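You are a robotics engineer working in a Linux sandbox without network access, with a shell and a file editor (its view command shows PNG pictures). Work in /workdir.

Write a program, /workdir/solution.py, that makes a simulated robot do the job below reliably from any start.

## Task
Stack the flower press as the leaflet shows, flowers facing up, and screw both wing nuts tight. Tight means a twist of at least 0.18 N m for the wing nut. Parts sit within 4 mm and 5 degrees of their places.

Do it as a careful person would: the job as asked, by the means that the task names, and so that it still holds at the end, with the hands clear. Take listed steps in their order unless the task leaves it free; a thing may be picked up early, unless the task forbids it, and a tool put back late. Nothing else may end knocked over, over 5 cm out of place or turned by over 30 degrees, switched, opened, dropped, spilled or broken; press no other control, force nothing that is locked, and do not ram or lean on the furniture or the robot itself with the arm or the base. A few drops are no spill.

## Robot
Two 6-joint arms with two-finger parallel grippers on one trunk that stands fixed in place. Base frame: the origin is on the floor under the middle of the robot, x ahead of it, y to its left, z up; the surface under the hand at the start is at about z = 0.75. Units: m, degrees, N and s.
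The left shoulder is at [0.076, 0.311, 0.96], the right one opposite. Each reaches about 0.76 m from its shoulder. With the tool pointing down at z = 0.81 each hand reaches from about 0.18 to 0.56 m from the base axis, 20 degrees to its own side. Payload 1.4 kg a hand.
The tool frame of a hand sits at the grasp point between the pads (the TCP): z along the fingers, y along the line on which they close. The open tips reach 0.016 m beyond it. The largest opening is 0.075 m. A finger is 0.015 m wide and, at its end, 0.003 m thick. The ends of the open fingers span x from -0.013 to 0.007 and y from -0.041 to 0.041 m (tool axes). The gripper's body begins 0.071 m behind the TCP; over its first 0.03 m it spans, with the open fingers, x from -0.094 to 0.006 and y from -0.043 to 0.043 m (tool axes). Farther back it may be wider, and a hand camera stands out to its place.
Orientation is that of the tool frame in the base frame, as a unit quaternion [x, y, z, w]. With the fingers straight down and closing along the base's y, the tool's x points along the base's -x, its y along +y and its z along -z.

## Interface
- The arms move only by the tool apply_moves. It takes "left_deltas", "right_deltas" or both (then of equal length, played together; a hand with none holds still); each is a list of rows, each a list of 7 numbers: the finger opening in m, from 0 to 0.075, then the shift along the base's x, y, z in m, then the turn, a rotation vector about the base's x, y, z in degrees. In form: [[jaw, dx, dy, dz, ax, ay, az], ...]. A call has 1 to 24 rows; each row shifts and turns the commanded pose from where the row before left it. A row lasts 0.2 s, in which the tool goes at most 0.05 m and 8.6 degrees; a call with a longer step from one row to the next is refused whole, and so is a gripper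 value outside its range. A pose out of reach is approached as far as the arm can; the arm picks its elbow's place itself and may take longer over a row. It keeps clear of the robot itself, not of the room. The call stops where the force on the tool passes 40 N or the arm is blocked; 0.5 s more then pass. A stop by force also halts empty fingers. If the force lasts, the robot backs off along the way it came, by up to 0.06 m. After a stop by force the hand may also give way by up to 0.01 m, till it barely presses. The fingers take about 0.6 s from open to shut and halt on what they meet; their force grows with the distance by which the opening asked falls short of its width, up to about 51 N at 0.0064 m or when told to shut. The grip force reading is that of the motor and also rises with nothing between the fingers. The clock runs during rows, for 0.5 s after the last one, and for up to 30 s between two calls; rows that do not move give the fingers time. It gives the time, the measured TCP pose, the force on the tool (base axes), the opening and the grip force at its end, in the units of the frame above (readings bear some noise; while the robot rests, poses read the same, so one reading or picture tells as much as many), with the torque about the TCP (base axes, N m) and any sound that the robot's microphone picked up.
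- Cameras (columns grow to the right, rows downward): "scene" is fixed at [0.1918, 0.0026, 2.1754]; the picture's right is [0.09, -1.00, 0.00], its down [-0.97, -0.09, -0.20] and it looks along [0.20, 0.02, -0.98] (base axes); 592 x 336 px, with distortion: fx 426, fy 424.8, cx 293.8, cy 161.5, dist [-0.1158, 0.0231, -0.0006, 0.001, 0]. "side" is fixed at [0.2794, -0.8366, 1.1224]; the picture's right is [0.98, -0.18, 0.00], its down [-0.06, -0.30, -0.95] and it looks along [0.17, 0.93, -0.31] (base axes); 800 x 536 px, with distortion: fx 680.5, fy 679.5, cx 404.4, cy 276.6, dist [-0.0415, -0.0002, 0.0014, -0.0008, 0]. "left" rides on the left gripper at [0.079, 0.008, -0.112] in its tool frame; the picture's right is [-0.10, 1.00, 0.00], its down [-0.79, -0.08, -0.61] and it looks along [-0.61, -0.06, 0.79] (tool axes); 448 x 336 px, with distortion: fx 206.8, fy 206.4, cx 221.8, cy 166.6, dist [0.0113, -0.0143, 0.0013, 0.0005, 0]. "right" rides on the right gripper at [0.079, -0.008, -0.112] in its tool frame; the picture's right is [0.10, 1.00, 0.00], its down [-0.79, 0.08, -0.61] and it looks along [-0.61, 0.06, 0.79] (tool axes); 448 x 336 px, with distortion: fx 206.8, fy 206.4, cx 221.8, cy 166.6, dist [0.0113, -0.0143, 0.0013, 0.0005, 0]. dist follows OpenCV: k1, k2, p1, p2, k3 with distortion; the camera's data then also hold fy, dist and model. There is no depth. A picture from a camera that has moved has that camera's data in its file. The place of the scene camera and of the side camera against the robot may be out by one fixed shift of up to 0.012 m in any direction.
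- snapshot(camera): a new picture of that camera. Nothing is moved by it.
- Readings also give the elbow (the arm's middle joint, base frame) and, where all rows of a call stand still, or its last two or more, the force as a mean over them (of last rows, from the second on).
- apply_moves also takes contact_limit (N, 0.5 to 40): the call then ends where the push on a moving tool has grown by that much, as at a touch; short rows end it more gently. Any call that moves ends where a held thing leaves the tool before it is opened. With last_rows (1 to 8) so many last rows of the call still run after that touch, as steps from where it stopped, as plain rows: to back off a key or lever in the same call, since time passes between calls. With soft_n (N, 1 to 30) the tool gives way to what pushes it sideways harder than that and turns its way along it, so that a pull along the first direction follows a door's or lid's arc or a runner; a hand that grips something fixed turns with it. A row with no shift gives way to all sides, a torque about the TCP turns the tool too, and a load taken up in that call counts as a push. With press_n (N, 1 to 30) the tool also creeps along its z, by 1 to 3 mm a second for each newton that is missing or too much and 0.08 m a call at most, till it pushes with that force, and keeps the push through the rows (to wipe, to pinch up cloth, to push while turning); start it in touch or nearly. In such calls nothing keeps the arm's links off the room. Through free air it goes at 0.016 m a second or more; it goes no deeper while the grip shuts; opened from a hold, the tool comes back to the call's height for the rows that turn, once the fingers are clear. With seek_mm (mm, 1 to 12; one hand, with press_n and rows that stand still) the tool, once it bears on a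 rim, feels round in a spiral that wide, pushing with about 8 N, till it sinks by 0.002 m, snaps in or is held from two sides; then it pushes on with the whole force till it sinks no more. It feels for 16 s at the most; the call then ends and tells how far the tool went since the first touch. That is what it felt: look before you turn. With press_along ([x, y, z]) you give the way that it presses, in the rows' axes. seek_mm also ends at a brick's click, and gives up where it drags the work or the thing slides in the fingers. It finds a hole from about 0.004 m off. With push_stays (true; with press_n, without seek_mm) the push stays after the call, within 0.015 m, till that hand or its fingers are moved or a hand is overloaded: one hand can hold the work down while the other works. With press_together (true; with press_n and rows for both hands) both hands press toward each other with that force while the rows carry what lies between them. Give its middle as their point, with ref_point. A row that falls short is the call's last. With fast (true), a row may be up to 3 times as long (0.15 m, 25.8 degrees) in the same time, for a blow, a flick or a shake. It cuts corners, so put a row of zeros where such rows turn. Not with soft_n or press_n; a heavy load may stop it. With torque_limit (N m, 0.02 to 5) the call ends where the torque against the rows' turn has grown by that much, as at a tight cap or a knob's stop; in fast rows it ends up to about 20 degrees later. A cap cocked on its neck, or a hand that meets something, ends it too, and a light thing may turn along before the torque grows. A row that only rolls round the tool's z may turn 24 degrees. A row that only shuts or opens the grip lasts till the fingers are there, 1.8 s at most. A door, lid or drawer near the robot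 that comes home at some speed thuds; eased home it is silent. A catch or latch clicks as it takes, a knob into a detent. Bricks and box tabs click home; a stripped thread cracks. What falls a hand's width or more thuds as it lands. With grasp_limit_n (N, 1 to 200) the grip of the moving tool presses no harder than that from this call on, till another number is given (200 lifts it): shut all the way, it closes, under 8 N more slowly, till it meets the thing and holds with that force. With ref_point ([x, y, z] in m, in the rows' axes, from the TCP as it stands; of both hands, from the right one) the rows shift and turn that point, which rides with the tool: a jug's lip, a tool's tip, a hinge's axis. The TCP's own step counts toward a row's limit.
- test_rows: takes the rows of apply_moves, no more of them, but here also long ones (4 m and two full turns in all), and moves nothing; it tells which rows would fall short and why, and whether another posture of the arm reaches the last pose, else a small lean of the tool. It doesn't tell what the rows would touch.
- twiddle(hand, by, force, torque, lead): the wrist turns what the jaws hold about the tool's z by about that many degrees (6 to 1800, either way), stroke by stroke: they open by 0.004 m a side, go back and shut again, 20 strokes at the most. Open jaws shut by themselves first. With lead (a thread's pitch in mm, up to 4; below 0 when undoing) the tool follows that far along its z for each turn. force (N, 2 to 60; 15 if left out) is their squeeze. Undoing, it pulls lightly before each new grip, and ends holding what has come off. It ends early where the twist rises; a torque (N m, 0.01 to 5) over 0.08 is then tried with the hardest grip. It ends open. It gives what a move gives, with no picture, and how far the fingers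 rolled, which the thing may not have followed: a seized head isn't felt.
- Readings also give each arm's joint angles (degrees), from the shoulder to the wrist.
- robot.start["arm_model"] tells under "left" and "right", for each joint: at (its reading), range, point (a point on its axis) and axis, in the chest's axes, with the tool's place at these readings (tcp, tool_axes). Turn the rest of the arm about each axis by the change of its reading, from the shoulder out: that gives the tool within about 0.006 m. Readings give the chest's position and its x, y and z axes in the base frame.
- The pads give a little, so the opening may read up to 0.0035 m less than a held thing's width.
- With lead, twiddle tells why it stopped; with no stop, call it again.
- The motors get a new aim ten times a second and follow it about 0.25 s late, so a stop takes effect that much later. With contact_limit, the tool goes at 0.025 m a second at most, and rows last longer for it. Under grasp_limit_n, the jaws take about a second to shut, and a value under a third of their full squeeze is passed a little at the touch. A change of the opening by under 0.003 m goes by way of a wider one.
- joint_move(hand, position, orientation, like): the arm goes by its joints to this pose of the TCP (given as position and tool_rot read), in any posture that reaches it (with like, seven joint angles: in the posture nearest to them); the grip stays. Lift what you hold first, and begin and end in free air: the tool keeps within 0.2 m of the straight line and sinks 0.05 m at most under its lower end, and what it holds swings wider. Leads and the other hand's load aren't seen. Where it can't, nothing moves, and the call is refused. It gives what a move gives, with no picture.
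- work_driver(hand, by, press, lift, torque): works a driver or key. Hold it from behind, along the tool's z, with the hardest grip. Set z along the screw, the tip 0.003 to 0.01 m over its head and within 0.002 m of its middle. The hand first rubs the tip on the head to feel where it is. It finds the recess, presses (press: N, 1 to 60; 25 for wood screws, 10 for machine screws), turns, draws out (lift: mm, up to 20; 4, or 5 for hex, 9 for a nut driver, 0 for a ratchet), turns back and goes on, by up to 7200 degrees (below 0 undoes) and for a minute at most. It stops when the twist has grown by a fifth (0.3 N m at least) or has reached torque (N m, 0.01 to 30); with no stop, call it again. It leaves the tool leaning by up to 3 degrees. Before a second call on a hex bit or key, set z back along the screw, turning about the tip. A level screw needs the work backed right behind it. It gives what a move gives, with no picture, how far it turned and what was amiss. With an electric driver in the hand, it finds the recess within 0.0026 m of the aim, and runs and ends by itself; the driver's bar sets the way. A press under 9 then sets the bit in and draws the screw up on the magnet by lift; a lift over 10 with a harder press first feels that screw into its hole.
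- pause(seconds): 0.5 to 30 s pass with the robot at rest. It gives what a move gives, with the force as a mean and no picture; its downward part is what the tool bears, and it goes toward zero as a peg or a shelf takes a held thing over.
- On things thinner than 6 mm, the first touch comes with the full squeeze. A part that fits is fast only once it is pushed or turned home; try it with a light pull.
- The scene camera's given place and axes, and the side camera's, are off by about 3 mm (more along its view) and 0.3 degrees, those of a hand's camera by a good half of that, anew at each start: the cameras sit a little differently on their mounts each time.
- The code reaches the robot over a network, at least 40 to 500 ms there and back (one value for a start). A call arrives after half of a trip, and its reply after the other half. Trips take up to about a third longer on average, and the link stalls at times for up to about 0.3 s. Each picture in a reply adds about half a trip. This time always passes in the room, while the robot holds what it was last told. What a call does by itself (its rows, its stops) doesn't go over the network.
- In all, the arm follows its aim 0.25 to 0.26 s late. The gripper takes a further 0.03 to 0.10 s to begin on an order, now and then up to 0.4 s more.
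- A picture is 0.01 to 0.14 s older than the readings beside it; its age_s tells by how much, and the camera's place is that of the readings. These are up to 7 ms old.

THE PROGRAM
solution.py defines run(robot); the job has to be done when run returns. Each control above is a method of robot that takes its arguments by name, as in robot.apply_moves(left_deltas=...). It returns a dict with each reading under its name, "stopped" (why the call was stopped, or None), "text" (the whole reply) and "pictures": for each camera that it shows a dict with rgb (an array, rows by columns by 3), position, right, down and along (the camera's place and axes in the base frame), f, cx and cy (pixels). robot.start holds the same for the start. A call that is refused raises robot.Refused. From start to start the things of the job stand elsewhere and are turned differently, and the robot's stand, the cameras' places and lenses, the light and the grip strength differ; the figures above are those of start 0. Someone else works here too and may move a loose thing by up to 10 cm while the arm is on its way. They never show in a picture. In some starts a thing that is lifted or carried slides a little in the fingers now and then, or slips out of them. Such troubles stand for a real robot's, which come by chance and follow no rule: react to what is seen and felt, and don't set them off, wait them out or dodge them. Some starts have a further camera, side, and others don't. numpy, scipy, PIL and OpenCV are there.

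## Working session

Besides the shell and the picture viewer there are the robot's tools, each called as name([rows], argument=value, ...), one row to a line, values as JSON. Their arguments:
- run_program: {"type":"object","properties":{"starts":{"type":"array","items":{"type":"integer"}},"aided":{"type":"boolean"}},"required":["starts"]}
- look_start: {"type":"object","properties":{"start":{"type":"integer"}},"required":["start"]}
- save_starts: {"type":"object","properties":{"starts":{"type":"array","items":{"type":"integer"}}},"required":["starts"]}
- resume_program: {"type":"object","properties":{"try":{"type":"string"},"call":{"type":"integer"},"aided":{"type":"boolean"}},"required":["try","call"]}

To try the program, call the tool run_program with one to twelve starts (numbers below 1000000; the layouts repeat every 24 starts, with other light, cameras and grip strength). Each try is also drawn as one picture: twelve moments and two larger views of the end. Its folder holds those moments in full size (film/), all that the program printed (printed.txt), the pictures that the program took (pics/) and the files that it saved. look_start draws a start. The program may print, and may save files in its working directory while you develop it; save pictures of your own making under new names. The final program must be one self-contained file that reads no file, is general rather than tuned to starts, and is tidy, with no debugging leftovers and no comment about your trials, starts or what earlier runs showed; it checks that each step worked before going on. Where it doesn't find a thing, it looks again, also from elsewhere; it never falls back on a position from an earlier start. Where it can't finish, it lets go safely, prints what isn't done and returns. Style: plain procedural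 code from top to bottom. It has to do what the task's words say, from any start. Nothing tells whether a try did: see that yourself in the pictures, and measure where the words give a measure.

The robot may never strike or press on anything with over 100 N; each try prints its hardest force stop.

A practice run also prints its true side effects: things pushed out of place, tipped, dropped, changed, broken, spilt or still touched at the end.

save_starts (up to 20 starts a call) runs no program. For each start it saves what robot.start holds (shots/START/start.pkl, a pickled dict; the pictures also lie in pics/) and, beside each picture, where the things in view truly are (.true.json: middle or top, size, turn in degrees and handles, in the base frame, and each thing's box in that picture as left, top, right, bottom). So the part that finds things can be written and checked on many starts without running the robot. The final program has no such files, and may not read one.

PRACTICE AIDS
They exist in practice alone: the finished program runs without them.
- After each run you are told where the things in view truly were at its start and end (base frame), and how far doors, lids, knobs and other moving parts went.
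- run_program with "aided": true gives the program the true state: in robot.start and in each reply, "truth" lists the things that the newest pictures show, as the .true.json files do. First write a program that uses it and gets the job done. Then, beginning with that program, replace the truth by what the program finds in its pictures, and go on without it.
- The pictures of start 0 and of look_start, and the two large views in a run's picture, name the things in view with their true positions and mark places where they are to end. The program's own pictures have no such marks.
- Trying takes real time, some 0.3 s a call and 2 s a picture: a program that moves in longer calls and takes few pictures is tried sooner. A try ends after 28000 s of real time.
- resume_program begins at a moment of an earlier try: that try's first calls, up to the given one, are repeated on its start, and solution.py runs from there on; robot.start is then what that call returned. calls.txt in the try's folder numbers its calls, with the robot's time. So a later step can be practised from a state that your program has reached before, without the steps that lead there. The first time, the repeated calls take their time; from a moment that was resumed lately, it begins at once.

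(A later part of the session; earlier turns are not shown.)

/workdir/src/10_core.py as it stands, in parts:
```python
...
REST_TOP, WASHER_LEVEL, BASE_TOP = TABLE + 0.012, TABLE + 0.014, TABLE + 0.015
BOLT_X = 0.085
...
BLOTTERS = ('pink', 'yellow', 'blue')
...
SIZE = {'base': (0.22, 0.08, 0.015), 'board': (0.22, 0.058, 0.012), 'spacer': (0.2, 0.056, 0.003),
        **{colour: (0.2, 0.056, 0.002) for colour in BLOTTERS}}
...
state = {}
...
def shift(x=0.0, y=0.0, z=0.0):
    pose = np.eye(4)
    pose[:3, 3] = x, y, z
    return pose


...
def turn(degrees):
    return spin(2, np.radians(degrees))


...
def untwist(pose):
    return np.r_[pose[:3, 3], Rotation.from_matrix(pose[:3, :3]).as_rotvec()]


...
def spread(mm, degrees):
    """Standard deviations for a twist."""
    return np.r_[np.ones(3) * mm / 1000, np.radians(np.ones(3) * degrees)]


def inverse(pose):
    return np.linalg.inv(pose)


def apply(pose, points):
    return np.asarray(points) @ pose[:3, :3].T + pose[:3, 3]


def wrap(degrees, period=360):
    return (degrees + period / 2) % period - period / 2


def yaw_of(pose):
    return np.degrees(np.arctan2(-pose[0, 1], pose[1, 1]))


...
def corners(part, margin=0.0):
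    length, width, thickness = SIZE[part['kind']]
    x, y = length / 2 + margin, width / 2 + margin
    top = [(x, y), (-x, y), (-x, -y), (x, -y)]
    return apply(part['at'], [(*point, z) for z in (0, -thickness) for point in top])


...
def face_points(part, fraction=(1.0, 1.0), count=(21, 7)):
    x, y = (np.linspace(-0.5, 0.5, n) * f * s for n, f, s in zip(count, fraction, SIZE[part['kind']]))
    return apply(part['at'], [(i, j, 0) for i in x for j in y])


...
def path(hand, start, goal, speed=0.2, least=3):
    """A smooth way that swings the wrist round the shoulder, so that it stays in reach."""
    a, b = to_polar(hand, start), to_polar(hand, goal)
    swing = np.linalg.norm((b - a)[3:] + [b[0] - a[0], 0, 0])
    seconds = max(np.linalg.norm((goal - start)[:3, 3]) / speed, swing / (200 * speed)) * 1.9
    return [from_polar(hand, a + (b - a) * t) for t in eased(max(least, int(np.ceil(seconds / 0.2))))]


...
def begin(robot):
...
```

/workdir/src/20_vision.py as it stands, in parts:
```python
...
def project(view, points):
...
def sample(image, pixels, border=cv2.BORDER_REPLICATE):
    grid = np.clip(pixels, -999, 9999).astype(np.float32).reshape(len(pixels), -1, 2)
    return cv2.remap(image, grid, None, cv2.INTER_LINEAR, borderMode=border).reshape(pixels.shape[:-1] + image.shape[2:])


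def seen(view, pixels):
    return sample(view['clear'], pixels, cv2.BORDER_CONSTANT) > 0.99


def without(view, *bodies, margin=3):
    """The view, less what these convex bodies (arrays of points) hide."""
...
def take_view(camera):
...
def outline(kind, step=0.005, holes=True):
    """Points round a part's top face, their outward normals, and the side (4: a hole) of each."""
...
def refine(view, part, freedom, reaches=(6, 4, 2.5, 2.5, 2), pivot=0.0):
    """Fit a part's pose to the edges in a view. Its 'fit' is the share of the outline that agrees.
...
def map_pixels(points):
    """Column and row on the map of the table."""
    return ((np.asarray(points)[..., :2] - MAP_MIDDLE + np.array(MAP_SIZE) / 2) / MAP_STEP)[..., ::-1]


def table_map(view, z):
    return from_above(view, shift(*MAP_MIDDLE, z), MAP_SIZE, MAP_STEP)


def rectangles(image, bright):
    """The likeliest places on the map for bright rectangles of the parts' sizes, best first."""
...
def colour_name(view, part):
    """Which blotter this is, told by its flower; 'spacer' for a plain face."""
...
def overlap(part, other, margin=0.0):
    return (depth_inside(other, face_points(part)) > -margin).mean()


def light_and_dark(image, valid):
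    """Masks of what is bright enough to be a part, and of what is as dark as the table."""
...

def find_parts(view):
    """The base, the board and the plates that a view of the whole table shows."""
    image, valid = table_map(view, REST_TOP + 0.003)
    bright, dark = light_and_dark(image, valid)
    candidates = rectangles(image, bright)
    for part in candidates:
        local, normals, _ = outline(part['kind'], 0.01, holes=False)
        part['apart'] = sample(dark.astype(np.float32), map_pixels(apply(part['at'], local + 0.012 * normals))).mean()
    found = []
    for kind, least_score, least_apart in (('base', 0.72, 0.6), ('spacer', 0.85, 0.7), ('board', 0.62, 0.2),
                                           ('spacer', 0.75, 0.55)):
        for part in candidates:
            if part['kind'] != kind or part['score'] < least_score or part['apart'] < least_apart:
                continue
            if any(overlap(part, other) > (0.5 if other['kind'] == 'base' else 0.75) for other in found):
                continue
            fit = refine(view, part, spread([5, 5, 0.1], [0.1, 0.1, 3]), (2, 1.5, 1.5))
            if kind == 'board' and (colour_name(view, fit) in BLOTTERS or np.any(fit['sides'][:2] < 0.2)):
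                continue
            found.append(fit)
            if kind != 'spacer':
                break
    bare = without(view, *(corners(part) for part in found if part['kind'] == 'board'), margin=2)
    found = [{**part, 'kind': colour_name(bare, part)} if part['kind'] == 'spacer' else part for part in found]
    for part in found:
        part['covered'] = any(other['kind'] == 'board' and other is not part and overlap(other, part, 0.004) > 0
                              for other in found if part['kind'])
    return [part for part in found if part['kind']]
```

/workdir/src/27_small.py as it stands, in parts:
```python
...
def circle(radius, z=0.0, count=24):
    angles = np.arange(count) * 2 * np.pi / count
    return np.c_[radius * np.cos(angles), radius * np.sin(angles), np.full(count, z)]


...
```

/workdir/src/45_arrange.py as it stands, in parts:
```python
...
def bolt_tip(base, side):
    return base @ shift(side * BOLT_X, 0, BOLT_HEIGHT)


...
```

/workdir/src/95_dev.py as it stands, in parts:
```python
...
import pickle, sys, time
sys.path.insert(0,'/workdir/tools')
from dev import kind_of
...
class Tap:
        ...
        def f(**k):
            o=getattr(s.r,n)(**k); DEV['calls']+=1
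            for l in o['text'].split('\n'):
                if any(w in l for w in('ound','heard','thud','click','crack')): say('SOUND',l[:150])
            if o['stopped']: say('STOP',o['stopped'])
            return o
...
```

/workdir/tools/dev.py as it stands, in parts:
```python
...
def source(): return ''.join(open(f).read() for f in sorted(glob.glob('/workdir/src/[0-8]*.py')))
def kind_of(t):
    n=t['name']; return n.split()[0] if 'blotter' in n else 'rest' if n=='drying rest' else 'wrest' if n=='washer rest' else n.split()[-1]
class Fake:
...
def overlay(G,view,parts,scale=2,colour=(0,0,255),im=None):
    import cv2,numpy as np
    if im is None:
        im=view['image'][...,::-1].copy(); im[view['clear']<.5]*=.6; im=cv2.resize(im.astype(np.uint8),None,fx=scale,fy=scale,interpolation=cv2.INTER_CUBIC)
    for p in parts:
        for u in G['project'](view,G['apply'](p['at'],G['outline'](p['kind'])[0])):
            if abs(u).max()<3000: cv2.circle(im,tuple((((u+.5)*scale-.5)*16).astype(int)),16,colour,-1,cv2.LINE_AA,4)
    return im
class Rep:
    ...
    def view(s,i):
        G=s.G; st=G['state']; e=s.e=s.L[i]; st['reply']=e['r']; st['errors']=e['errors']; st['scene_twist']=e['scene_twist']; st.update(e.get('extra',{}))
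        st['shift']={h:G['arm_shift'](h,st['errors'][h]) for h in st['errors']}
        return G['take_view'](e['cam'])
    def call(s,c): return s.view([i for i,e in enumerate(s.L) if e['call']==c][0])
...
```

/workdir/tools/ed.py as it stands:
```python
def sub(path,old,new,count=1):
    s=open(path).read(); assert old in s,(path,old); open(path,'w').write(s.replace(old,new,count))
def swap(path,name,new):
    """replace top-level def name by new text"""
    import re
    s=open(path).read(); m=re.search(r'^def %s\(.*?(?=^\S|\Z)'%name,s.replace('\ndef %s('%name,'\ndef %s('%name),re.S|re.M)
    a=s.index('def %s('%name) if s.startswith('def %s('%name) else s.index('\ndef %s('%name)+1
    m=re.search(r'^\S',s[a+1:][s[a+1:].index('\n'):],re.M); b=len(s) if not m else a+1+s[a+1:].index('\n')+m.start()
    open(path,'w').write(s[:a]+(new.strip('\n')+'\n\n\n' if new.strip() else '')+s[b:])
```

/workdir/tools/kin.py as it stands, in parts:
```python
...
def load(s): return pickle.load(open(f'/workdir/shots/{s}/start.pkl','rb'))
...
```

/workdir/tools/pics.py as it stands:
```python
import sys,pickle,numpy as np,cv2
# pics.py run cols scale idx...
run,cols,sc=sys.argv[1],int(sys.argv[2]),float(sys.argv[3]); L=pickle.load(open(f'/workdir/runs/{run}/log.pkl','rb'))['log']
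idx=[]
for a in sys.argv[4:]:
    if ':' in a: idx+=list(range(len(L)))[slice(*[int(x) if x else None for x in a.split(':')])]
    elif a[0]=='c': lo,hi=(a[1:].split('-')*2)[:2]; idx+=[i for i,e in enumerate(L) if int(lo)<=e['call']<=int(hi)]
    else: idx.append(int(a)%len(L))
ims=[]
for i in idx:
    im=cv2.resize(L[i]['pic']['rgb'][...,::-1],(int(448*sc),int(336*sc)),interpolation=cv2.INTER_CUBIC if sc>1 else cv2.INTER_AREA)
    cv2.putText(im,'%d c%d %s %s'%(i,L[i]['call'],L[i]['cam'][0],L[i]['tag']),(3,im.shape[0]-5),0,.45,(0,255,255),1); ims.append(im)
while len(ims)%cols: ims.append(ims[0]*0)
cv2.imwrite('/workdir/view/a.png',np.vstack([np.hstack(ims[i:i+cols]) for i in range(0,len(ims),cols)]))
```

View /workdir/view/a.png

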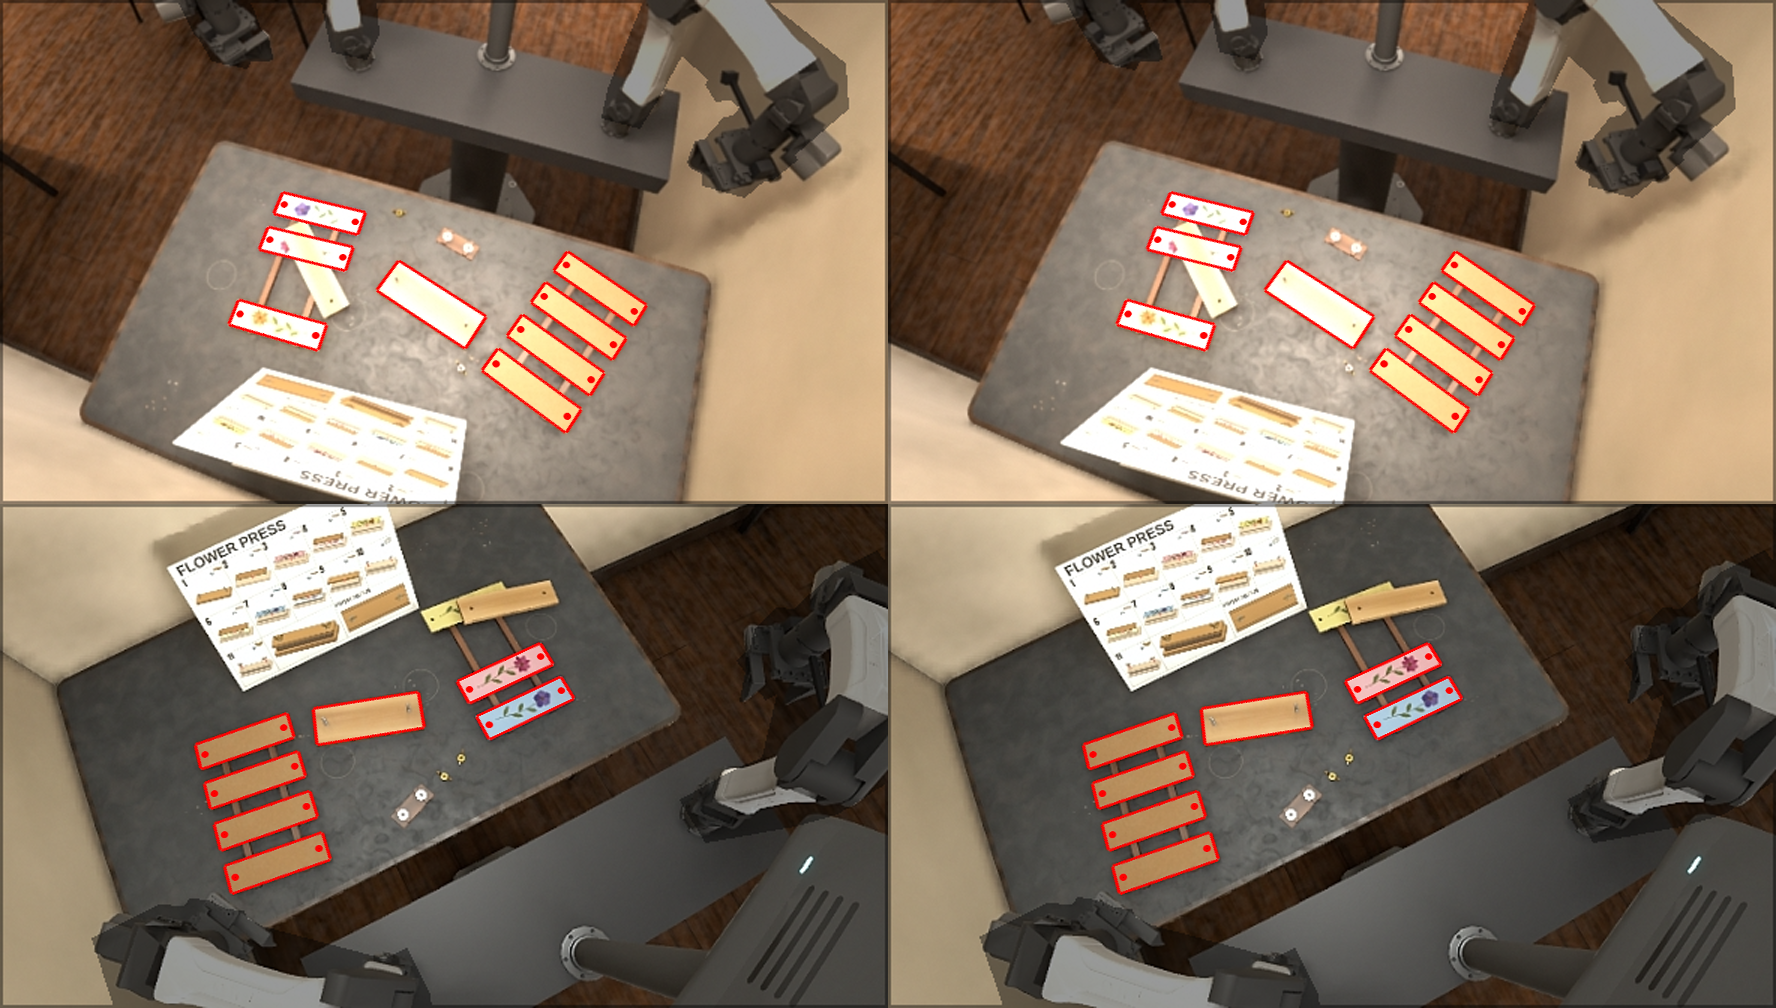

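```bash
cd /workdir && python3 - <<'E'
import sys; sys.path.insert(0,'/workdir/tools')
from ed import *
swap('/workdir/src/20_vision.py','find_parts','''
def find_parts(view):
    """The base, the board and the plates that a view of the whole table shows."""
    image, valid = table_map(view, REST_TOP + 0.003)
    bright, dark = light_and_dark(image, valid)
    candidates = rectangles(image, bright)
    for part in candidates:
        local, normals, _ = outline(part['kind'], 0.01, holes=False)
        part['apart'] = sample(dark.astype(np.float32), map_pixels(apply(part['at'], local + 0.012 * normals))).mean()
    found = []
    for kind, least_score, least_apart in (('base', 0.72, 0.6), ('spacer', 0.85, 0.7), ('board', 0.62, 0.2),
                                           ('spacer', 0.75, 0.55)):
        fits = []
        for part in candidates:
            if part['kind'] != kind or part['score'] < least_score or part['apart'] < least_apart:
                continue
            if any(overlap(part, other) > (0.5 if other['kind'] == 'base' else 0.75) for other in found):
                continue
            fit = refine(view, part, spread([5, 5, 0.1], [0.1, 0.1, 3]), (2, 1.5, 1.5))
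            if kind == 'spacer':
                found.append(fit)
            elif kind == 'base' or colour_name(view, fit) not in BLOTTERS:
                fits.append(fit)
        if fits:
            found.append(max(fits, key=lambda fit: fit['score'] - 0.12 * np.any(fit['sides'][:2] < 0.2)))
    bare = without(view, *(corners(part) for part in found if part['kind'] == 'board'), margin=2)
    found = [{**part, 'kind': colour_name(bare, part)} if part['kind'] == 'spacer' else part for part in found]
    for part in found:
        part['covered'] = any(other['kind'] == 'board' and other is not part and overlap(other, part, 0.004) > 0
                              for other in found if part['kind'])
    return [part for part in found if part['kind']]
''')
E
cat > tools/sc1.py <<'E'
import pickle,numpy as np,sys,cv2,json,glob
sys.path.insert(0,'tools'); import dev,kin
exec(dev.source())
def check(name,v,T):
    P=find_parts(v); bad=[]; T=[t for t in T if dev.kind_of(t) in SIZE]; used=set()
    b=[t for t in T if dev.kind_of(t)=='base']; B=[p for p in P if p['kind']=='base']
    off=B[0]['at'][:2,3]-b[0]['centre'][:2] if b and B else np.zeros(2)
    if np.linalg.norm(off)>.025: off*=0
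    for p in P:
        m=[i for i,t in enumerate(T) if dev.kind_of(t)==p['kind'] and np.linalg.norm(p['at'][:2,3]-off-t['centre'][:2])<.014 and abs(wrap(yaw_of(p['at'])-t['yaw'],180))<5]
        used|=set(m)
        if not m: bad.append(('FALSE',p['kind'],p['at'][:2,3].round(3).tolist(),round(float(p['score']),2)))
    for i,t in enumerate(T):
        if i not in used and seen(v,project(v,face_points({'kind':dev.kind_of(t),'at':shift(*t['centre'])@turn(t['yaw'])}))).mean()>.9 and (not b or np.linalg.norm(np.subtract(t['centre'][:2],b[0]['centre'][:2]))>.01 or t is b[0]): bad.append(('miss',dev.kind_of(t)))
    if bad: print(name,bad)
if sys.argv[1]=='starts':
  for s in range(40):
    R=dev.Fake(kin.load(s)); begin(R); T=json.load(open(f'shots/{s}/pics/000_scene.true.json')); T=T if isinstance(T,list) else T.get('things',T)
    check(s,take_view('scene'),T)
else:
  for run in sys.argv[1:]:
    run=run.split('/')[-1]; R=dev.Rep(globals(),run)
    for i,e in enumerate(R.L):
        if e['cam']=='scene' and e['truth'] and e['call']>40: check((run,e['call']),R.view(i),e['truth'])
E
python3 tools/sc1.py starts; python3 tools/sc1.py runs/021* runs/023* runs/020*; python3 tools/pics.py 023_start7 4 1 c720-812
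```

```text
1 [('FALSE', 'board', [0.499, 0.379], 0.67), ('miss', 'spacer')]
2 [('miss', 'pink')]
3 [('miss', 'blue')]
4 [('miss', 'spacer'), ('miss', 'board')]
5 [('FALSE', 'board', [0.754, -0.022], 0.7), ('miss', 'yellow')]
6 [('miss', 'yellow'), ('miss', 'spacer')]
8 [('miss', 'blue')]
10 [('miss', 'pink'), ('miss', 'spacer')]
11 [('FALSE', 'board', [0.487, 0.236], 0.71), ('miss', 'spacer'), ('miss', 'spacer')]
13 [('miss', 'blue')]
14 [('FALSE', 'spacer', [0.554, -0.331], 0.86), ('FALSE', 'spacer', [0.471, -0.308], 0.85), ('miss', 'pink'), ('miss', 'blue')]
15 [('miss', 'yellow')]
16 [('miss', 'base'), ('miss', 'yellow')]
20 [('miss', 'yellow')]
21 [('miss', 'pink')]
22 [('miss', 'yellow')]
23 [('miss', 'base')]
25 [('FALSE', 'board', [0.349, -0.13], 0.99), ('miss', 'blue'), ('miss', 'board')]
26 [('miss', 'pink')]
27 [('miss', 'spacer')]
28 [('miss', 'pink'), ('miss', 'spacer')]
29 [('miss', 'yellow'), ('miss', 'board')]
30 [('miss', 'yellow')]
31 [('FALSE', 'spacer', [0.611, -0.273], 0.75), ('miss', 'yellow')]
32 [('FALSE', 'yellow', [0.573, -0.213], 0.91), ('miss', 'pink'), ('miss', 'blue')]
33 [('FALSE', 'spacer', [0.594, -0.352], 0.76), ('miss', 'yellow')]
34 [('FALSE', 'board', [0.456, -0.136], 0.86), ('miss', 'pink'), ('miss', 'board')]
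35 [('FALSE', 'spacer', [0.63, -0.396], 0.94), ('miss', 'pink'), ('miss', 'yellow')]
36 [('FALSE', 'spacer', [0.63, -0.215], 0.85), ('miss', 'yellow')]
37 [('miss', 'blue')]
38 [('FALSE', 'yellow', [0.549, -0.34], 0.85), ('miss', 'pink')]
39 [('miss', 'yellow')]
('021_start1', 51) [('miss', 'blue')]
('021_start10', 54) [('miss', 'pink')]
('021_start12', 54) [('FALSE', 'spacer', [0.628, -0.22], 0.87), ('miss', 'yellow')]
('021_start15', 51) [('FALSE', 'yellow', [0.647, -0.377], 0.76), ('miss', 'yellow')]
('021_start4', 51) [('miss', 'pink')]
('021_start5', 51) [('miss', 'yellow')]
('021_start6', 53) [('miss', 'pink')]
('021_start8', 51) [('miss', 'blue')]
('023_start16', 54) [('miss', 'yellow')]
('023_start16', 70) [('miss', 'yellow')]
('023_start16', 71) [('miss', 'yellow')]
('023_start16', 72) [('miss', 'yellow')]
('023_start16', 73) [('miss', 'yellow')]
('023_start16', 74) [('miss', 'yellow')]
('023_start2', 55) [('miss', 'pink')]
('023_start2', 87) [('miss', 'pink')]
('023_start2', 88) [('miss', 'pink')]
('023_start2', 89) [('miss', 'pink')]
('023_start2', 90) [('miss', 'pink')]
('023_start2', 91) [('miss', 'pink')]
```

View /workdir/view/a.png

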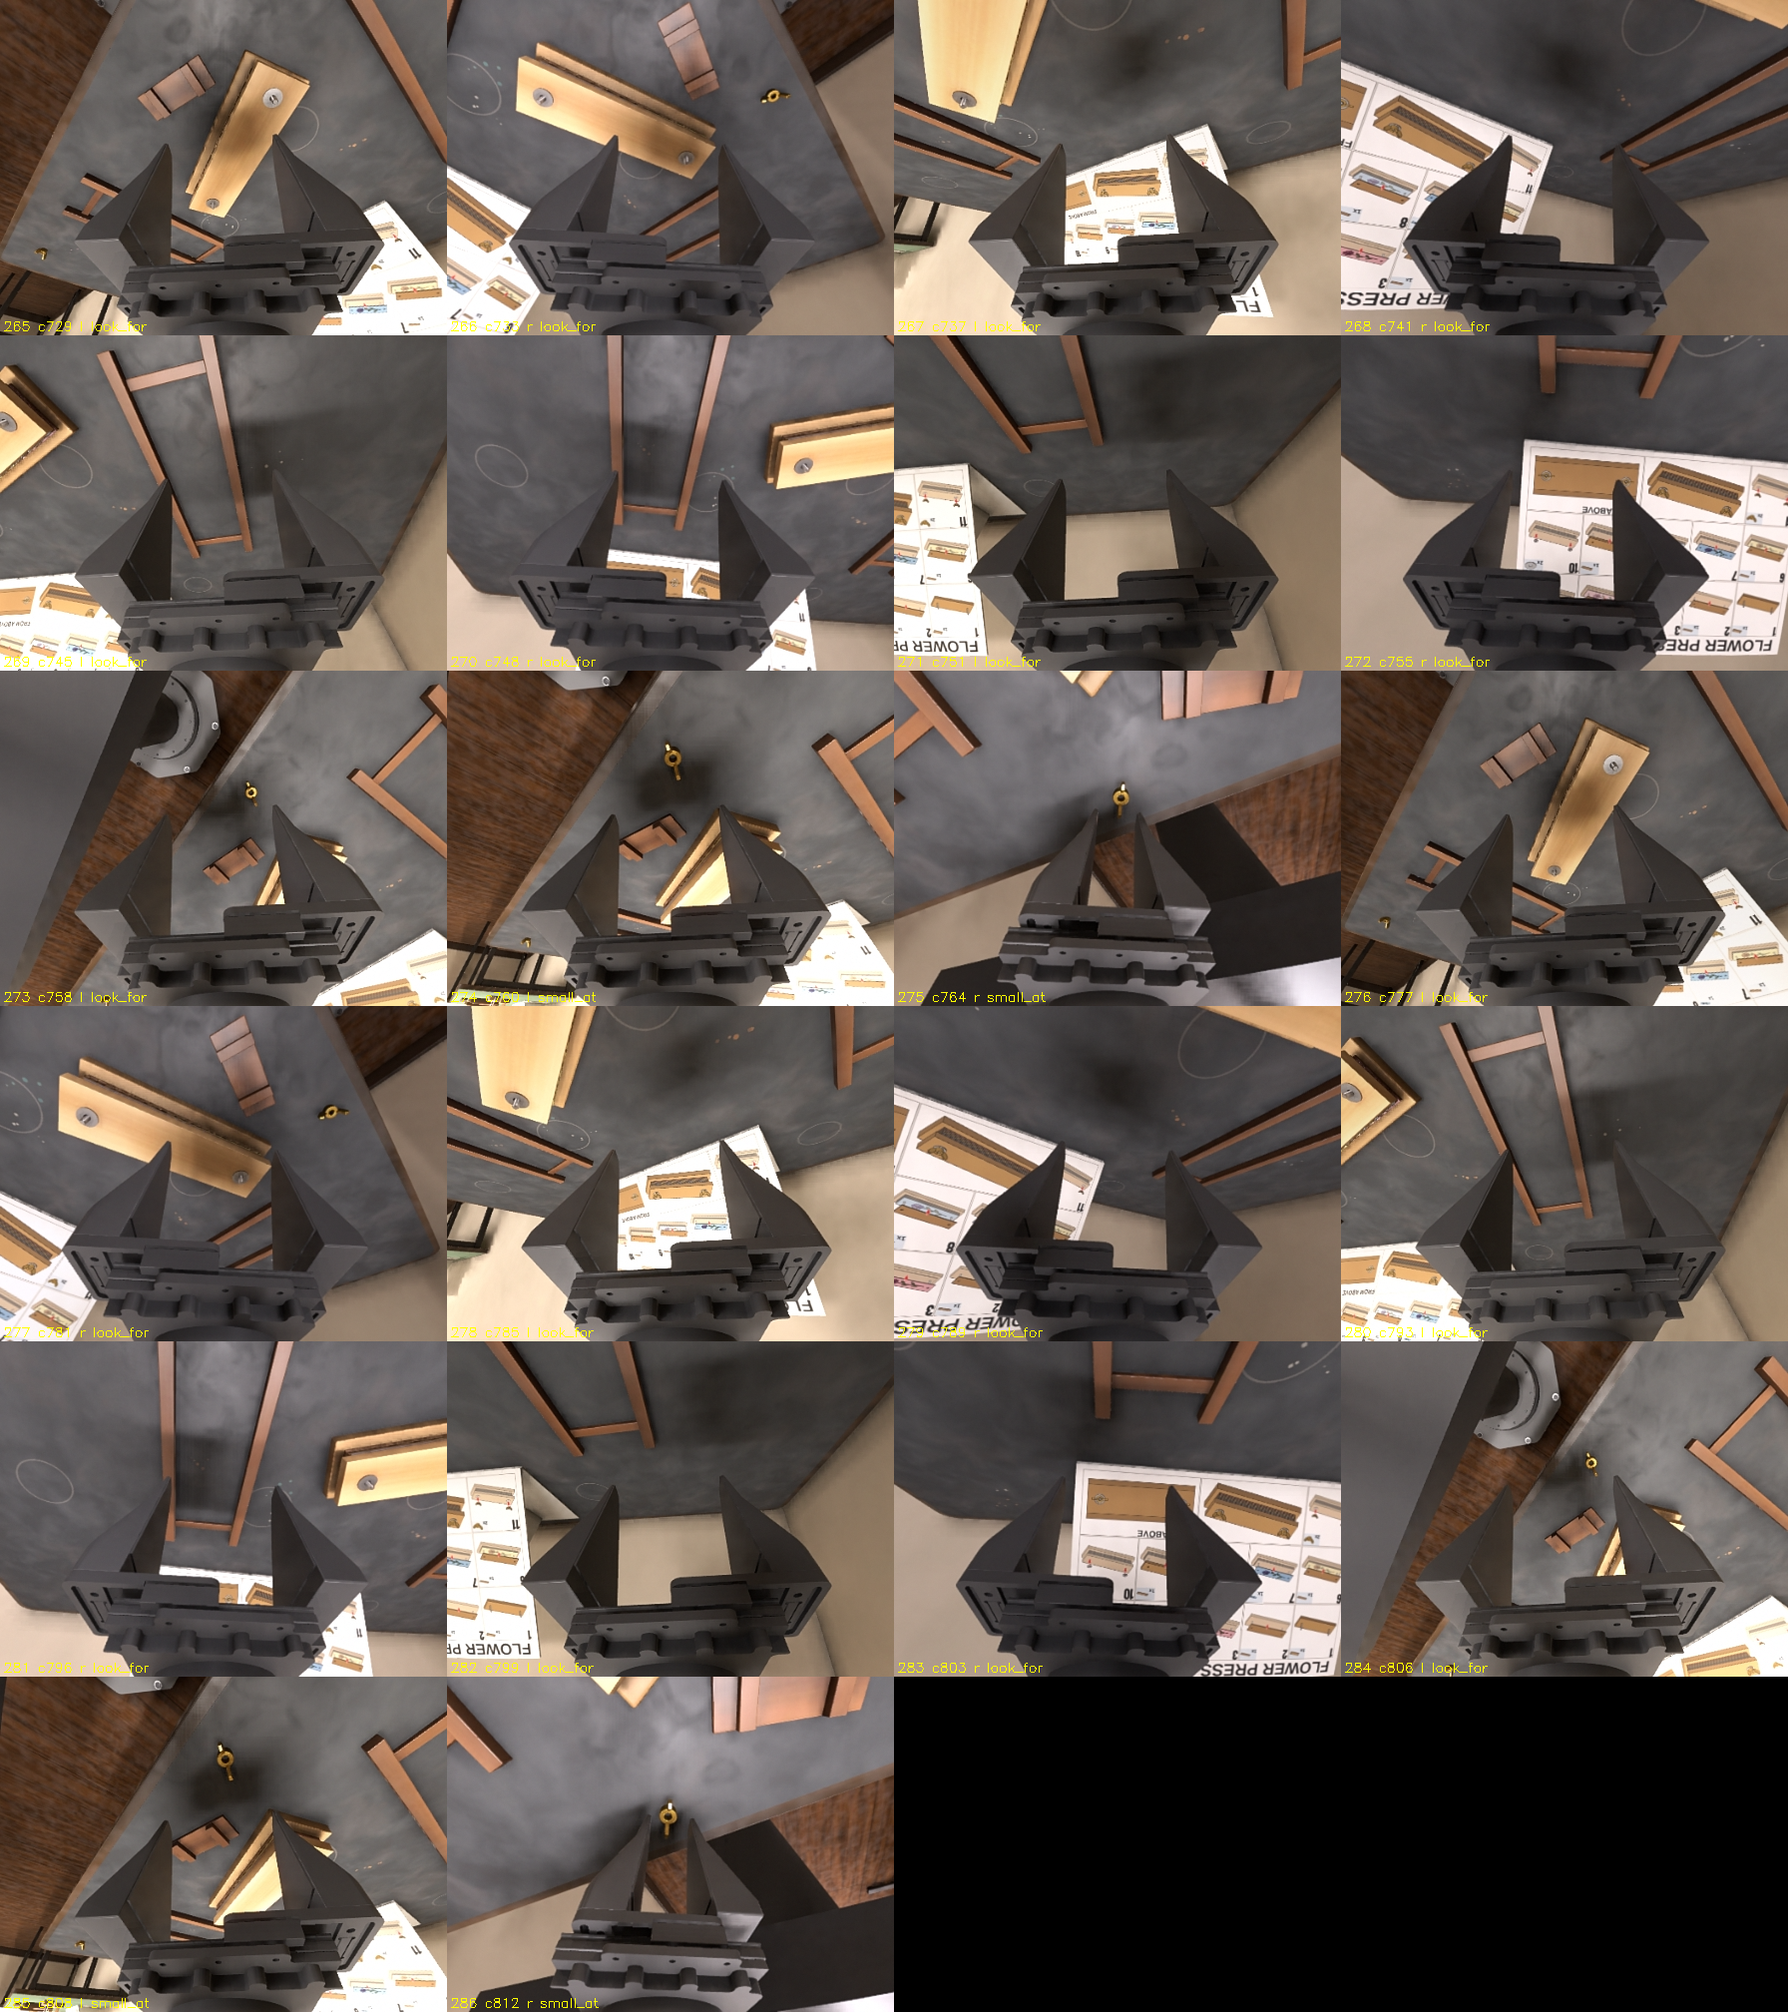

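```bash
cd /workdir && grep -v " own \|   far " runs/023_start7/printed.txt | sed 's/np.float64//g' | cut -c1-135 | sed -n 1,78p; grep -c " own " runs/023_start7/printed.txt
```

```text
[86 260s] small left nut ('0.90', [294.5, 76.0, 758.0], 150, [3.5, 1.0, -8.5, (1.0)])
[91 276s] small right nut None
[93 281s] STOP stopped in row 10 (left hand): the arm was blocked (hand on something outside); the commanded pose is now the measured o
[93 284s] TROUBLE get_ready the left arm was stopped: stopped in row 10 (left hand): the arm was blocked (hand on something outside); t
While calibrating: the left arm was stopped: stopped in row 10 (left hand): the arm was blocked (hand on something outside); the comman
[151 453s] small right nut ('0.94', [406.0, -126.5, 758.0], 168, [2.0, -0.5, -8.5, (2.0)])
[178 538s] small left nut ('0.91', [294.5, 75.5, 758.0], 150, [3.5, 0.5, -8.5, (1.0)])
[179 539s] checkpoint 01
[183 552s] look right board ('0.97', [-2.0, 3.4, 8.3, 5.58, -3.55, 2.0])
[185 557s] look right board ('0.95', [-0.8, -1.6, -0.3, 0.49, -0.24, -0.17])
[200 584s] checkpoint 02
[205 595s] look left base ('1.00', [-0.2, -0.3, 0.1, -0.04, -0.07, 0.14])
[224 635s] look left base ('1.00', [1.1, -2.6, 0.0, -0.06, -0.09, -1.69])
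[225 636s] checkpoint 03
[227 642s] plan left spacer r 0.357 score -0.1 [-80.  -0.   0.]
[230 650s] look left spacer ('1.00', [-0.0, 0.4, -0.4, -0.2, 0.4, -0.25])
[263 695s] checkpoint 04
[266 706s] plan right pink r 0.372 score 0.0 [94. -0. -0.]
[269 716s] look right pink ('1.00', [-0.4, 0.3, -0.1, 0.31, 0.04, 0.13])
[303 764s] checkpoint 05
[307 778s] plan left spacer r 0.442 score -0.3 [-82.  -0.   0.]
[310 786s] look left spacer ('1.00', [-0.2, 0.4, -0.8, 0.05, 0.35, -0.21])
[344 833s] checkpoint 06
[347 844s] plan right yellow r 0.547 score -6.4 [92. -0. -8.]
[350 854s] look right yellow ('1.00', [0.1, -0.6, -0.3, 0.16, 0.0, 0.09])
[385 903s] checkpoint 07
[389 917s] plan left spacer r 0.527 score -3.2 [-83.  -0.   4.]
[392 925s] look left spacer ('1.00', [-0.3, 0.4, -0.8, 0.74, 0.17, -0.28])
[430 981s] checkpoint 08
[433 992s] plan right blue r 0.284 score -0.2 [95. -0. -0.]
[436 1001s] look right blue ('1.00', [-0.0, -0.2, 0.1, -0.07, -0.0, 0.09])
[469 1048s] checkpoint 09
[473 1062s] plan left spacer r 0.613 score -1001.2 [105.  10.  -0.]
[473 1062s] drag spacer [-174.9, -6.0]
[484 1091s] plan left spacer r 0.511 score -1.2 [-85.  10.   0.]
[487 1099s] look left spacer ('1.00', [-1.2, 0.6, -1.6, 0.6, 0.19, -0.26])
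[524 1151s] checkpoint 10
[527 1162s] plan right board r 0.394 score 0.0 [11.  0. -0.]
[529 1166s] look right board ('1.00', [-0.6, -0.0, -0.9, 0.21, 0.26, 0.11])
[562 1217s] checkpoint 11
[569 1238s] small left washer ('1.40', [332.3, -51.0, 764.0], 162, [2.3, -1.0, -1.0, (88.0)])
[571 1246s] pick right [-55.   0.   0.]
[574 1253s] small right washer ('1.35', [331.8, -48.7, 764.0], 162, [1.8, 1.3, -1.0, (88.0)])
[579 1260s] width 0.0188
[583 1273s]  ring-tip [-3.3, 5.7, 27.8] fit 1.39 held [-3.0, 1.0, 11.9] lag [-1.2, 1.3, 4.9]
[585 1276s]  ring-tip [-0.7, 5.0, 11.0] fit 1.39 held [-3.0, 1.0, 11.9] lag [-0.9, 1.9, 6.1]
[589 1282s]  ring-tip [-5.1, 2.7, 7.6] fit 1.35 held [-2.2, 0.9, 10.7] lag [-3.2, 0.8, -3.8]
[591 1286s]  ring-tip [1.6, 2.1, 14.7] fit 1.38 held [-2.2, 0.9, 10.7] lag [-2.5, 2.8, 4.1]
[593 1290s]  ring-tip [0.9, 0.2, 0.3] fit 1.03 held [-2.5, 0.9, 10.7] lag [-1.4, 2.4, 10.4]
[595 1294s]  ring-tip [0.2, -0.7, 0.6] fit 1.00 held [-2.2, 1.2, 10.7] lag [-1.6, 2.9, 10.4]
[597 1298s]  ring-tip [0.4, 0.8, -3.0] fit 1.06 held [-2.2, 1.2, 10.7] lag [-0.3, 3.5, 6.9]
[601 1302s] checkpoint 12
[607 1320s] small left washer ('1.38', [347.2, 0.5, 764.0], -14, [3.2, -0.5, -1.0, (-88.0)])
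[607 1320s] pick left [31.  8.  0.]
[609 1324s] small left washer ('1.42', [348.5, 1.7, 764.0], -14, [4.5, 0.7, -1.0, (-88.0)])
[616 1335s] width 0.0185
[619 1341s]  ring-tip [2.9, 3.0, 22.1] fit 0.83 held [-1.8, -0.7, 12.3] lag [5.4, 6.8, -1.2]
[621 1345s]  ring-tip [3.3, -3.0, 10.7] fit 0.93 held [-2.1, -0.7, 12.3] lag [5.6, 7.2, -0.1]
[625 1350s] TROUBLE put_on_washer the press is not where it was seen
While putting on a washer: the press is not where it was seen
[636 1373s] small left washer ('1.26', [347.7, 1.0, 764.0], -14, [2.7, 0.0, -1.0, (-88.0)])
[636 1373s] pick left [31.  8.  0.]
[638 1377s] small left washer ('1.50', [349.2, 2.3, 764.0], -18, [4.2, 1.3, -1.0, (88.0)])
[644 1386s] width 0.0186
[647 1392s]  ring-tip [0.6, -5.5, 32.1] fit 1.00 held [0.1, -0.5, 12.4] lag [1.2, -2.7, 9.1]
[649 1396s]  ring-tip [4.8, -1.6, 10.1] fit 1.00 held [-0.2, -0.5, 12.4] lag [3.3, -0.8, 9.2]
[653 1401s]  ring-tip [0.5, 1.1, 7.2] fit 0.99 held [0.5, -0.4, 11.3] lag [0.7, 1.3, -0.6]
[655 1405s] TROUBLE put_on_washer the press is not where it was seen
While putting on a washer: the press is not where it was seen
[665 1426s] small left washer ('1.42', [348.0, 0.2, 764.0], -18, [2.0, -0.8, -1.0, (88.0)])
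[665 1426s] pick left [27.  8.  0.]
[667 1430s] small left washer ('1.45', [350.0, 1.7, 764.0], -18, [4.0, 0.7, -1.0, (88.0)])
[672 1438s] width 0.0186
[674 1443s]  ring-tip [-4.6, -4.4, 20.4] fit 1.01 held [-1.0, -0.8, 12.3] lag [-2.3, 0.4, -2.5]
[676 1447s]  ring-tip [6.4, -1.9, 10.6] fit 1.01 held [-0.7, -0.8, 12.3] lag [0.2, 0.7, -2.2]
[680 1452s]  ring-tip [0.2, 0.6, 6.9] fit 1.04 held [-0.2, -0.7, 11.2] lag [-2.4, 3.0, -12.3]
[682 1456s]  ring-tip [3.6, -3.6, 17.6] fit 1.01 held [0.0, -0.7, 11.1] lag [0.9, 0.0, -1.4]
[684 1459s]  ring-tip [-0.5, 0.4, 0.8] fit 1.04 held [0.0, -0.7, 11.1] lag [0.6, 0.0, 5.4]
57
```

```bash
cd /workdir && grep STOP runs/023_start7/printed.txt; cat > tools/wa0.py <<'E'
import pickle,numpy as np,sys,cv2
sys.path.insert(0,'tools'); import dev
exec(dev.source())
R=dev.Rep(globals(),sys.argv[1]); side=int(sys.argv[2]); ims=[]
for c in map(int,sys.argv[3:]):
    v=R.call(c); side=int(sys.argv[2]) if c>600 else -1
    w=without(v,*(apply(bolt_tip(state['base'],e),np.r_[circle(.014,-.01),circle(.02,.01)]) for e in(1,-1)))
    b={'kind':'board','at':state['base']@state['top']}; f=refine(w,b,spread([4,4,2],[.7,.7,1.5]),pivot=side*BOLT_X); print(c,round(f['fit'],2),f['sides'].round(2),(untwist(inverse(b['at'])@f['at'])*np.r_[[1000]*3,[57]*3]).round(1))
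    im=dev.overlay(globals(),w,[f],scale=2); t=bolt_tip(f['at']@inverse(state['top']),side)
    for u in project(v,apply(t,circle(.002,0,8))): cv2.circle(im,tuple(((u+.5)*2-.5).round().astype(int)),1,(0,255,0),-1)
    ims.append(im[:480,150:750])
cv2.imwrite('view/a.png',np.vstack([np.hstack(ims[i:i+3]) for i in range(0,len(ims),3)]))
E
python3 tools/wa0.py 023_start7 1 583 593 597 625 655 684 692 694 697; python3 - <<'E'
import pickle
for e in pickle.load(open('/workdir/runs/023_start7/log.pkl','rb'))['log']:
    if 80<e['call']<97: print(e['call'],e['cam'],e['tag'],e['r']['left_position'],e['r']['right_position'],e['extra']['wall'])
E
```

```text
[93 281s] STOP stopped in row 10 (left hand): the arm was blocked (hand on something outside); the commanded pose is now the measured one
583 0.79 [nan 1.  0.2 1.  nan] [-2.5  0.2  0.8  0.1 -0.1  0.3]
593 0.93 [ nan 1.   1.   0.75  nan] [-2.3 -0.1  3.   0.1  0.1  0.1]
597 0.97 [ nan 1.   1.   0.88  nan] [-2.6 -0.9  2.7  0.1  0.1 -0.1]
625 0.79 [1.    nan 1.   0.12  nan] [ 3.   1.7  5.5  0.  -0.  -0.1]
655 0.78 [1.  nan 1.  0.2 nan] [ 4.5  1.5  6.   0.1  0.  -0. ]
684 0.94 [1.    nan 1.   0.75  nan] [ 3.8 -0.3  4.9  0.  -0.   0.1]
692 0.94 [1.    nan 1.   0.75  nan] [ 4.1 -0.2  4.9  0.1 -0.   0.1]
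694 0.97 [1.    nan 1.   0.86  nan] [ 4.5 -0.3  4.5  0.  -0.  -0.1]
697 0.86 [1.    nan 1.   0.67  nan] [ 1.3  1.1  1.3 -0.1  0.2  1.3]
81 right look_for [0.223, 0.4097, 0.9884] [0.6233, -0.2997, 0.8928] 0.528
84 left look_for [0.2584, 0.0645, 0.8944] [0.1771, -0.4756, 0.9877] 0.528
86 left small_at [0.3052, 0.0601, 0.8336] [0.1771, -0.4756, 0.9877] 0.528
89 right look_for [0.2199, 0.41, 0.9884] [0.2469, -0.0591, 0.8901] 0.528
91 right small_at [0.2198, 0.4098, 0.9883] [0.3497, -0.1089, 0.8337] 0.528
95 scene survey [0.224, 0.4166, 0.9902] [0.1765, -0.4739, 0.9851] 0.528
96 scene survey [0.224, 0.4166, 0.9902] [0.1765, -0.4739, 0.9851] 0.532
```

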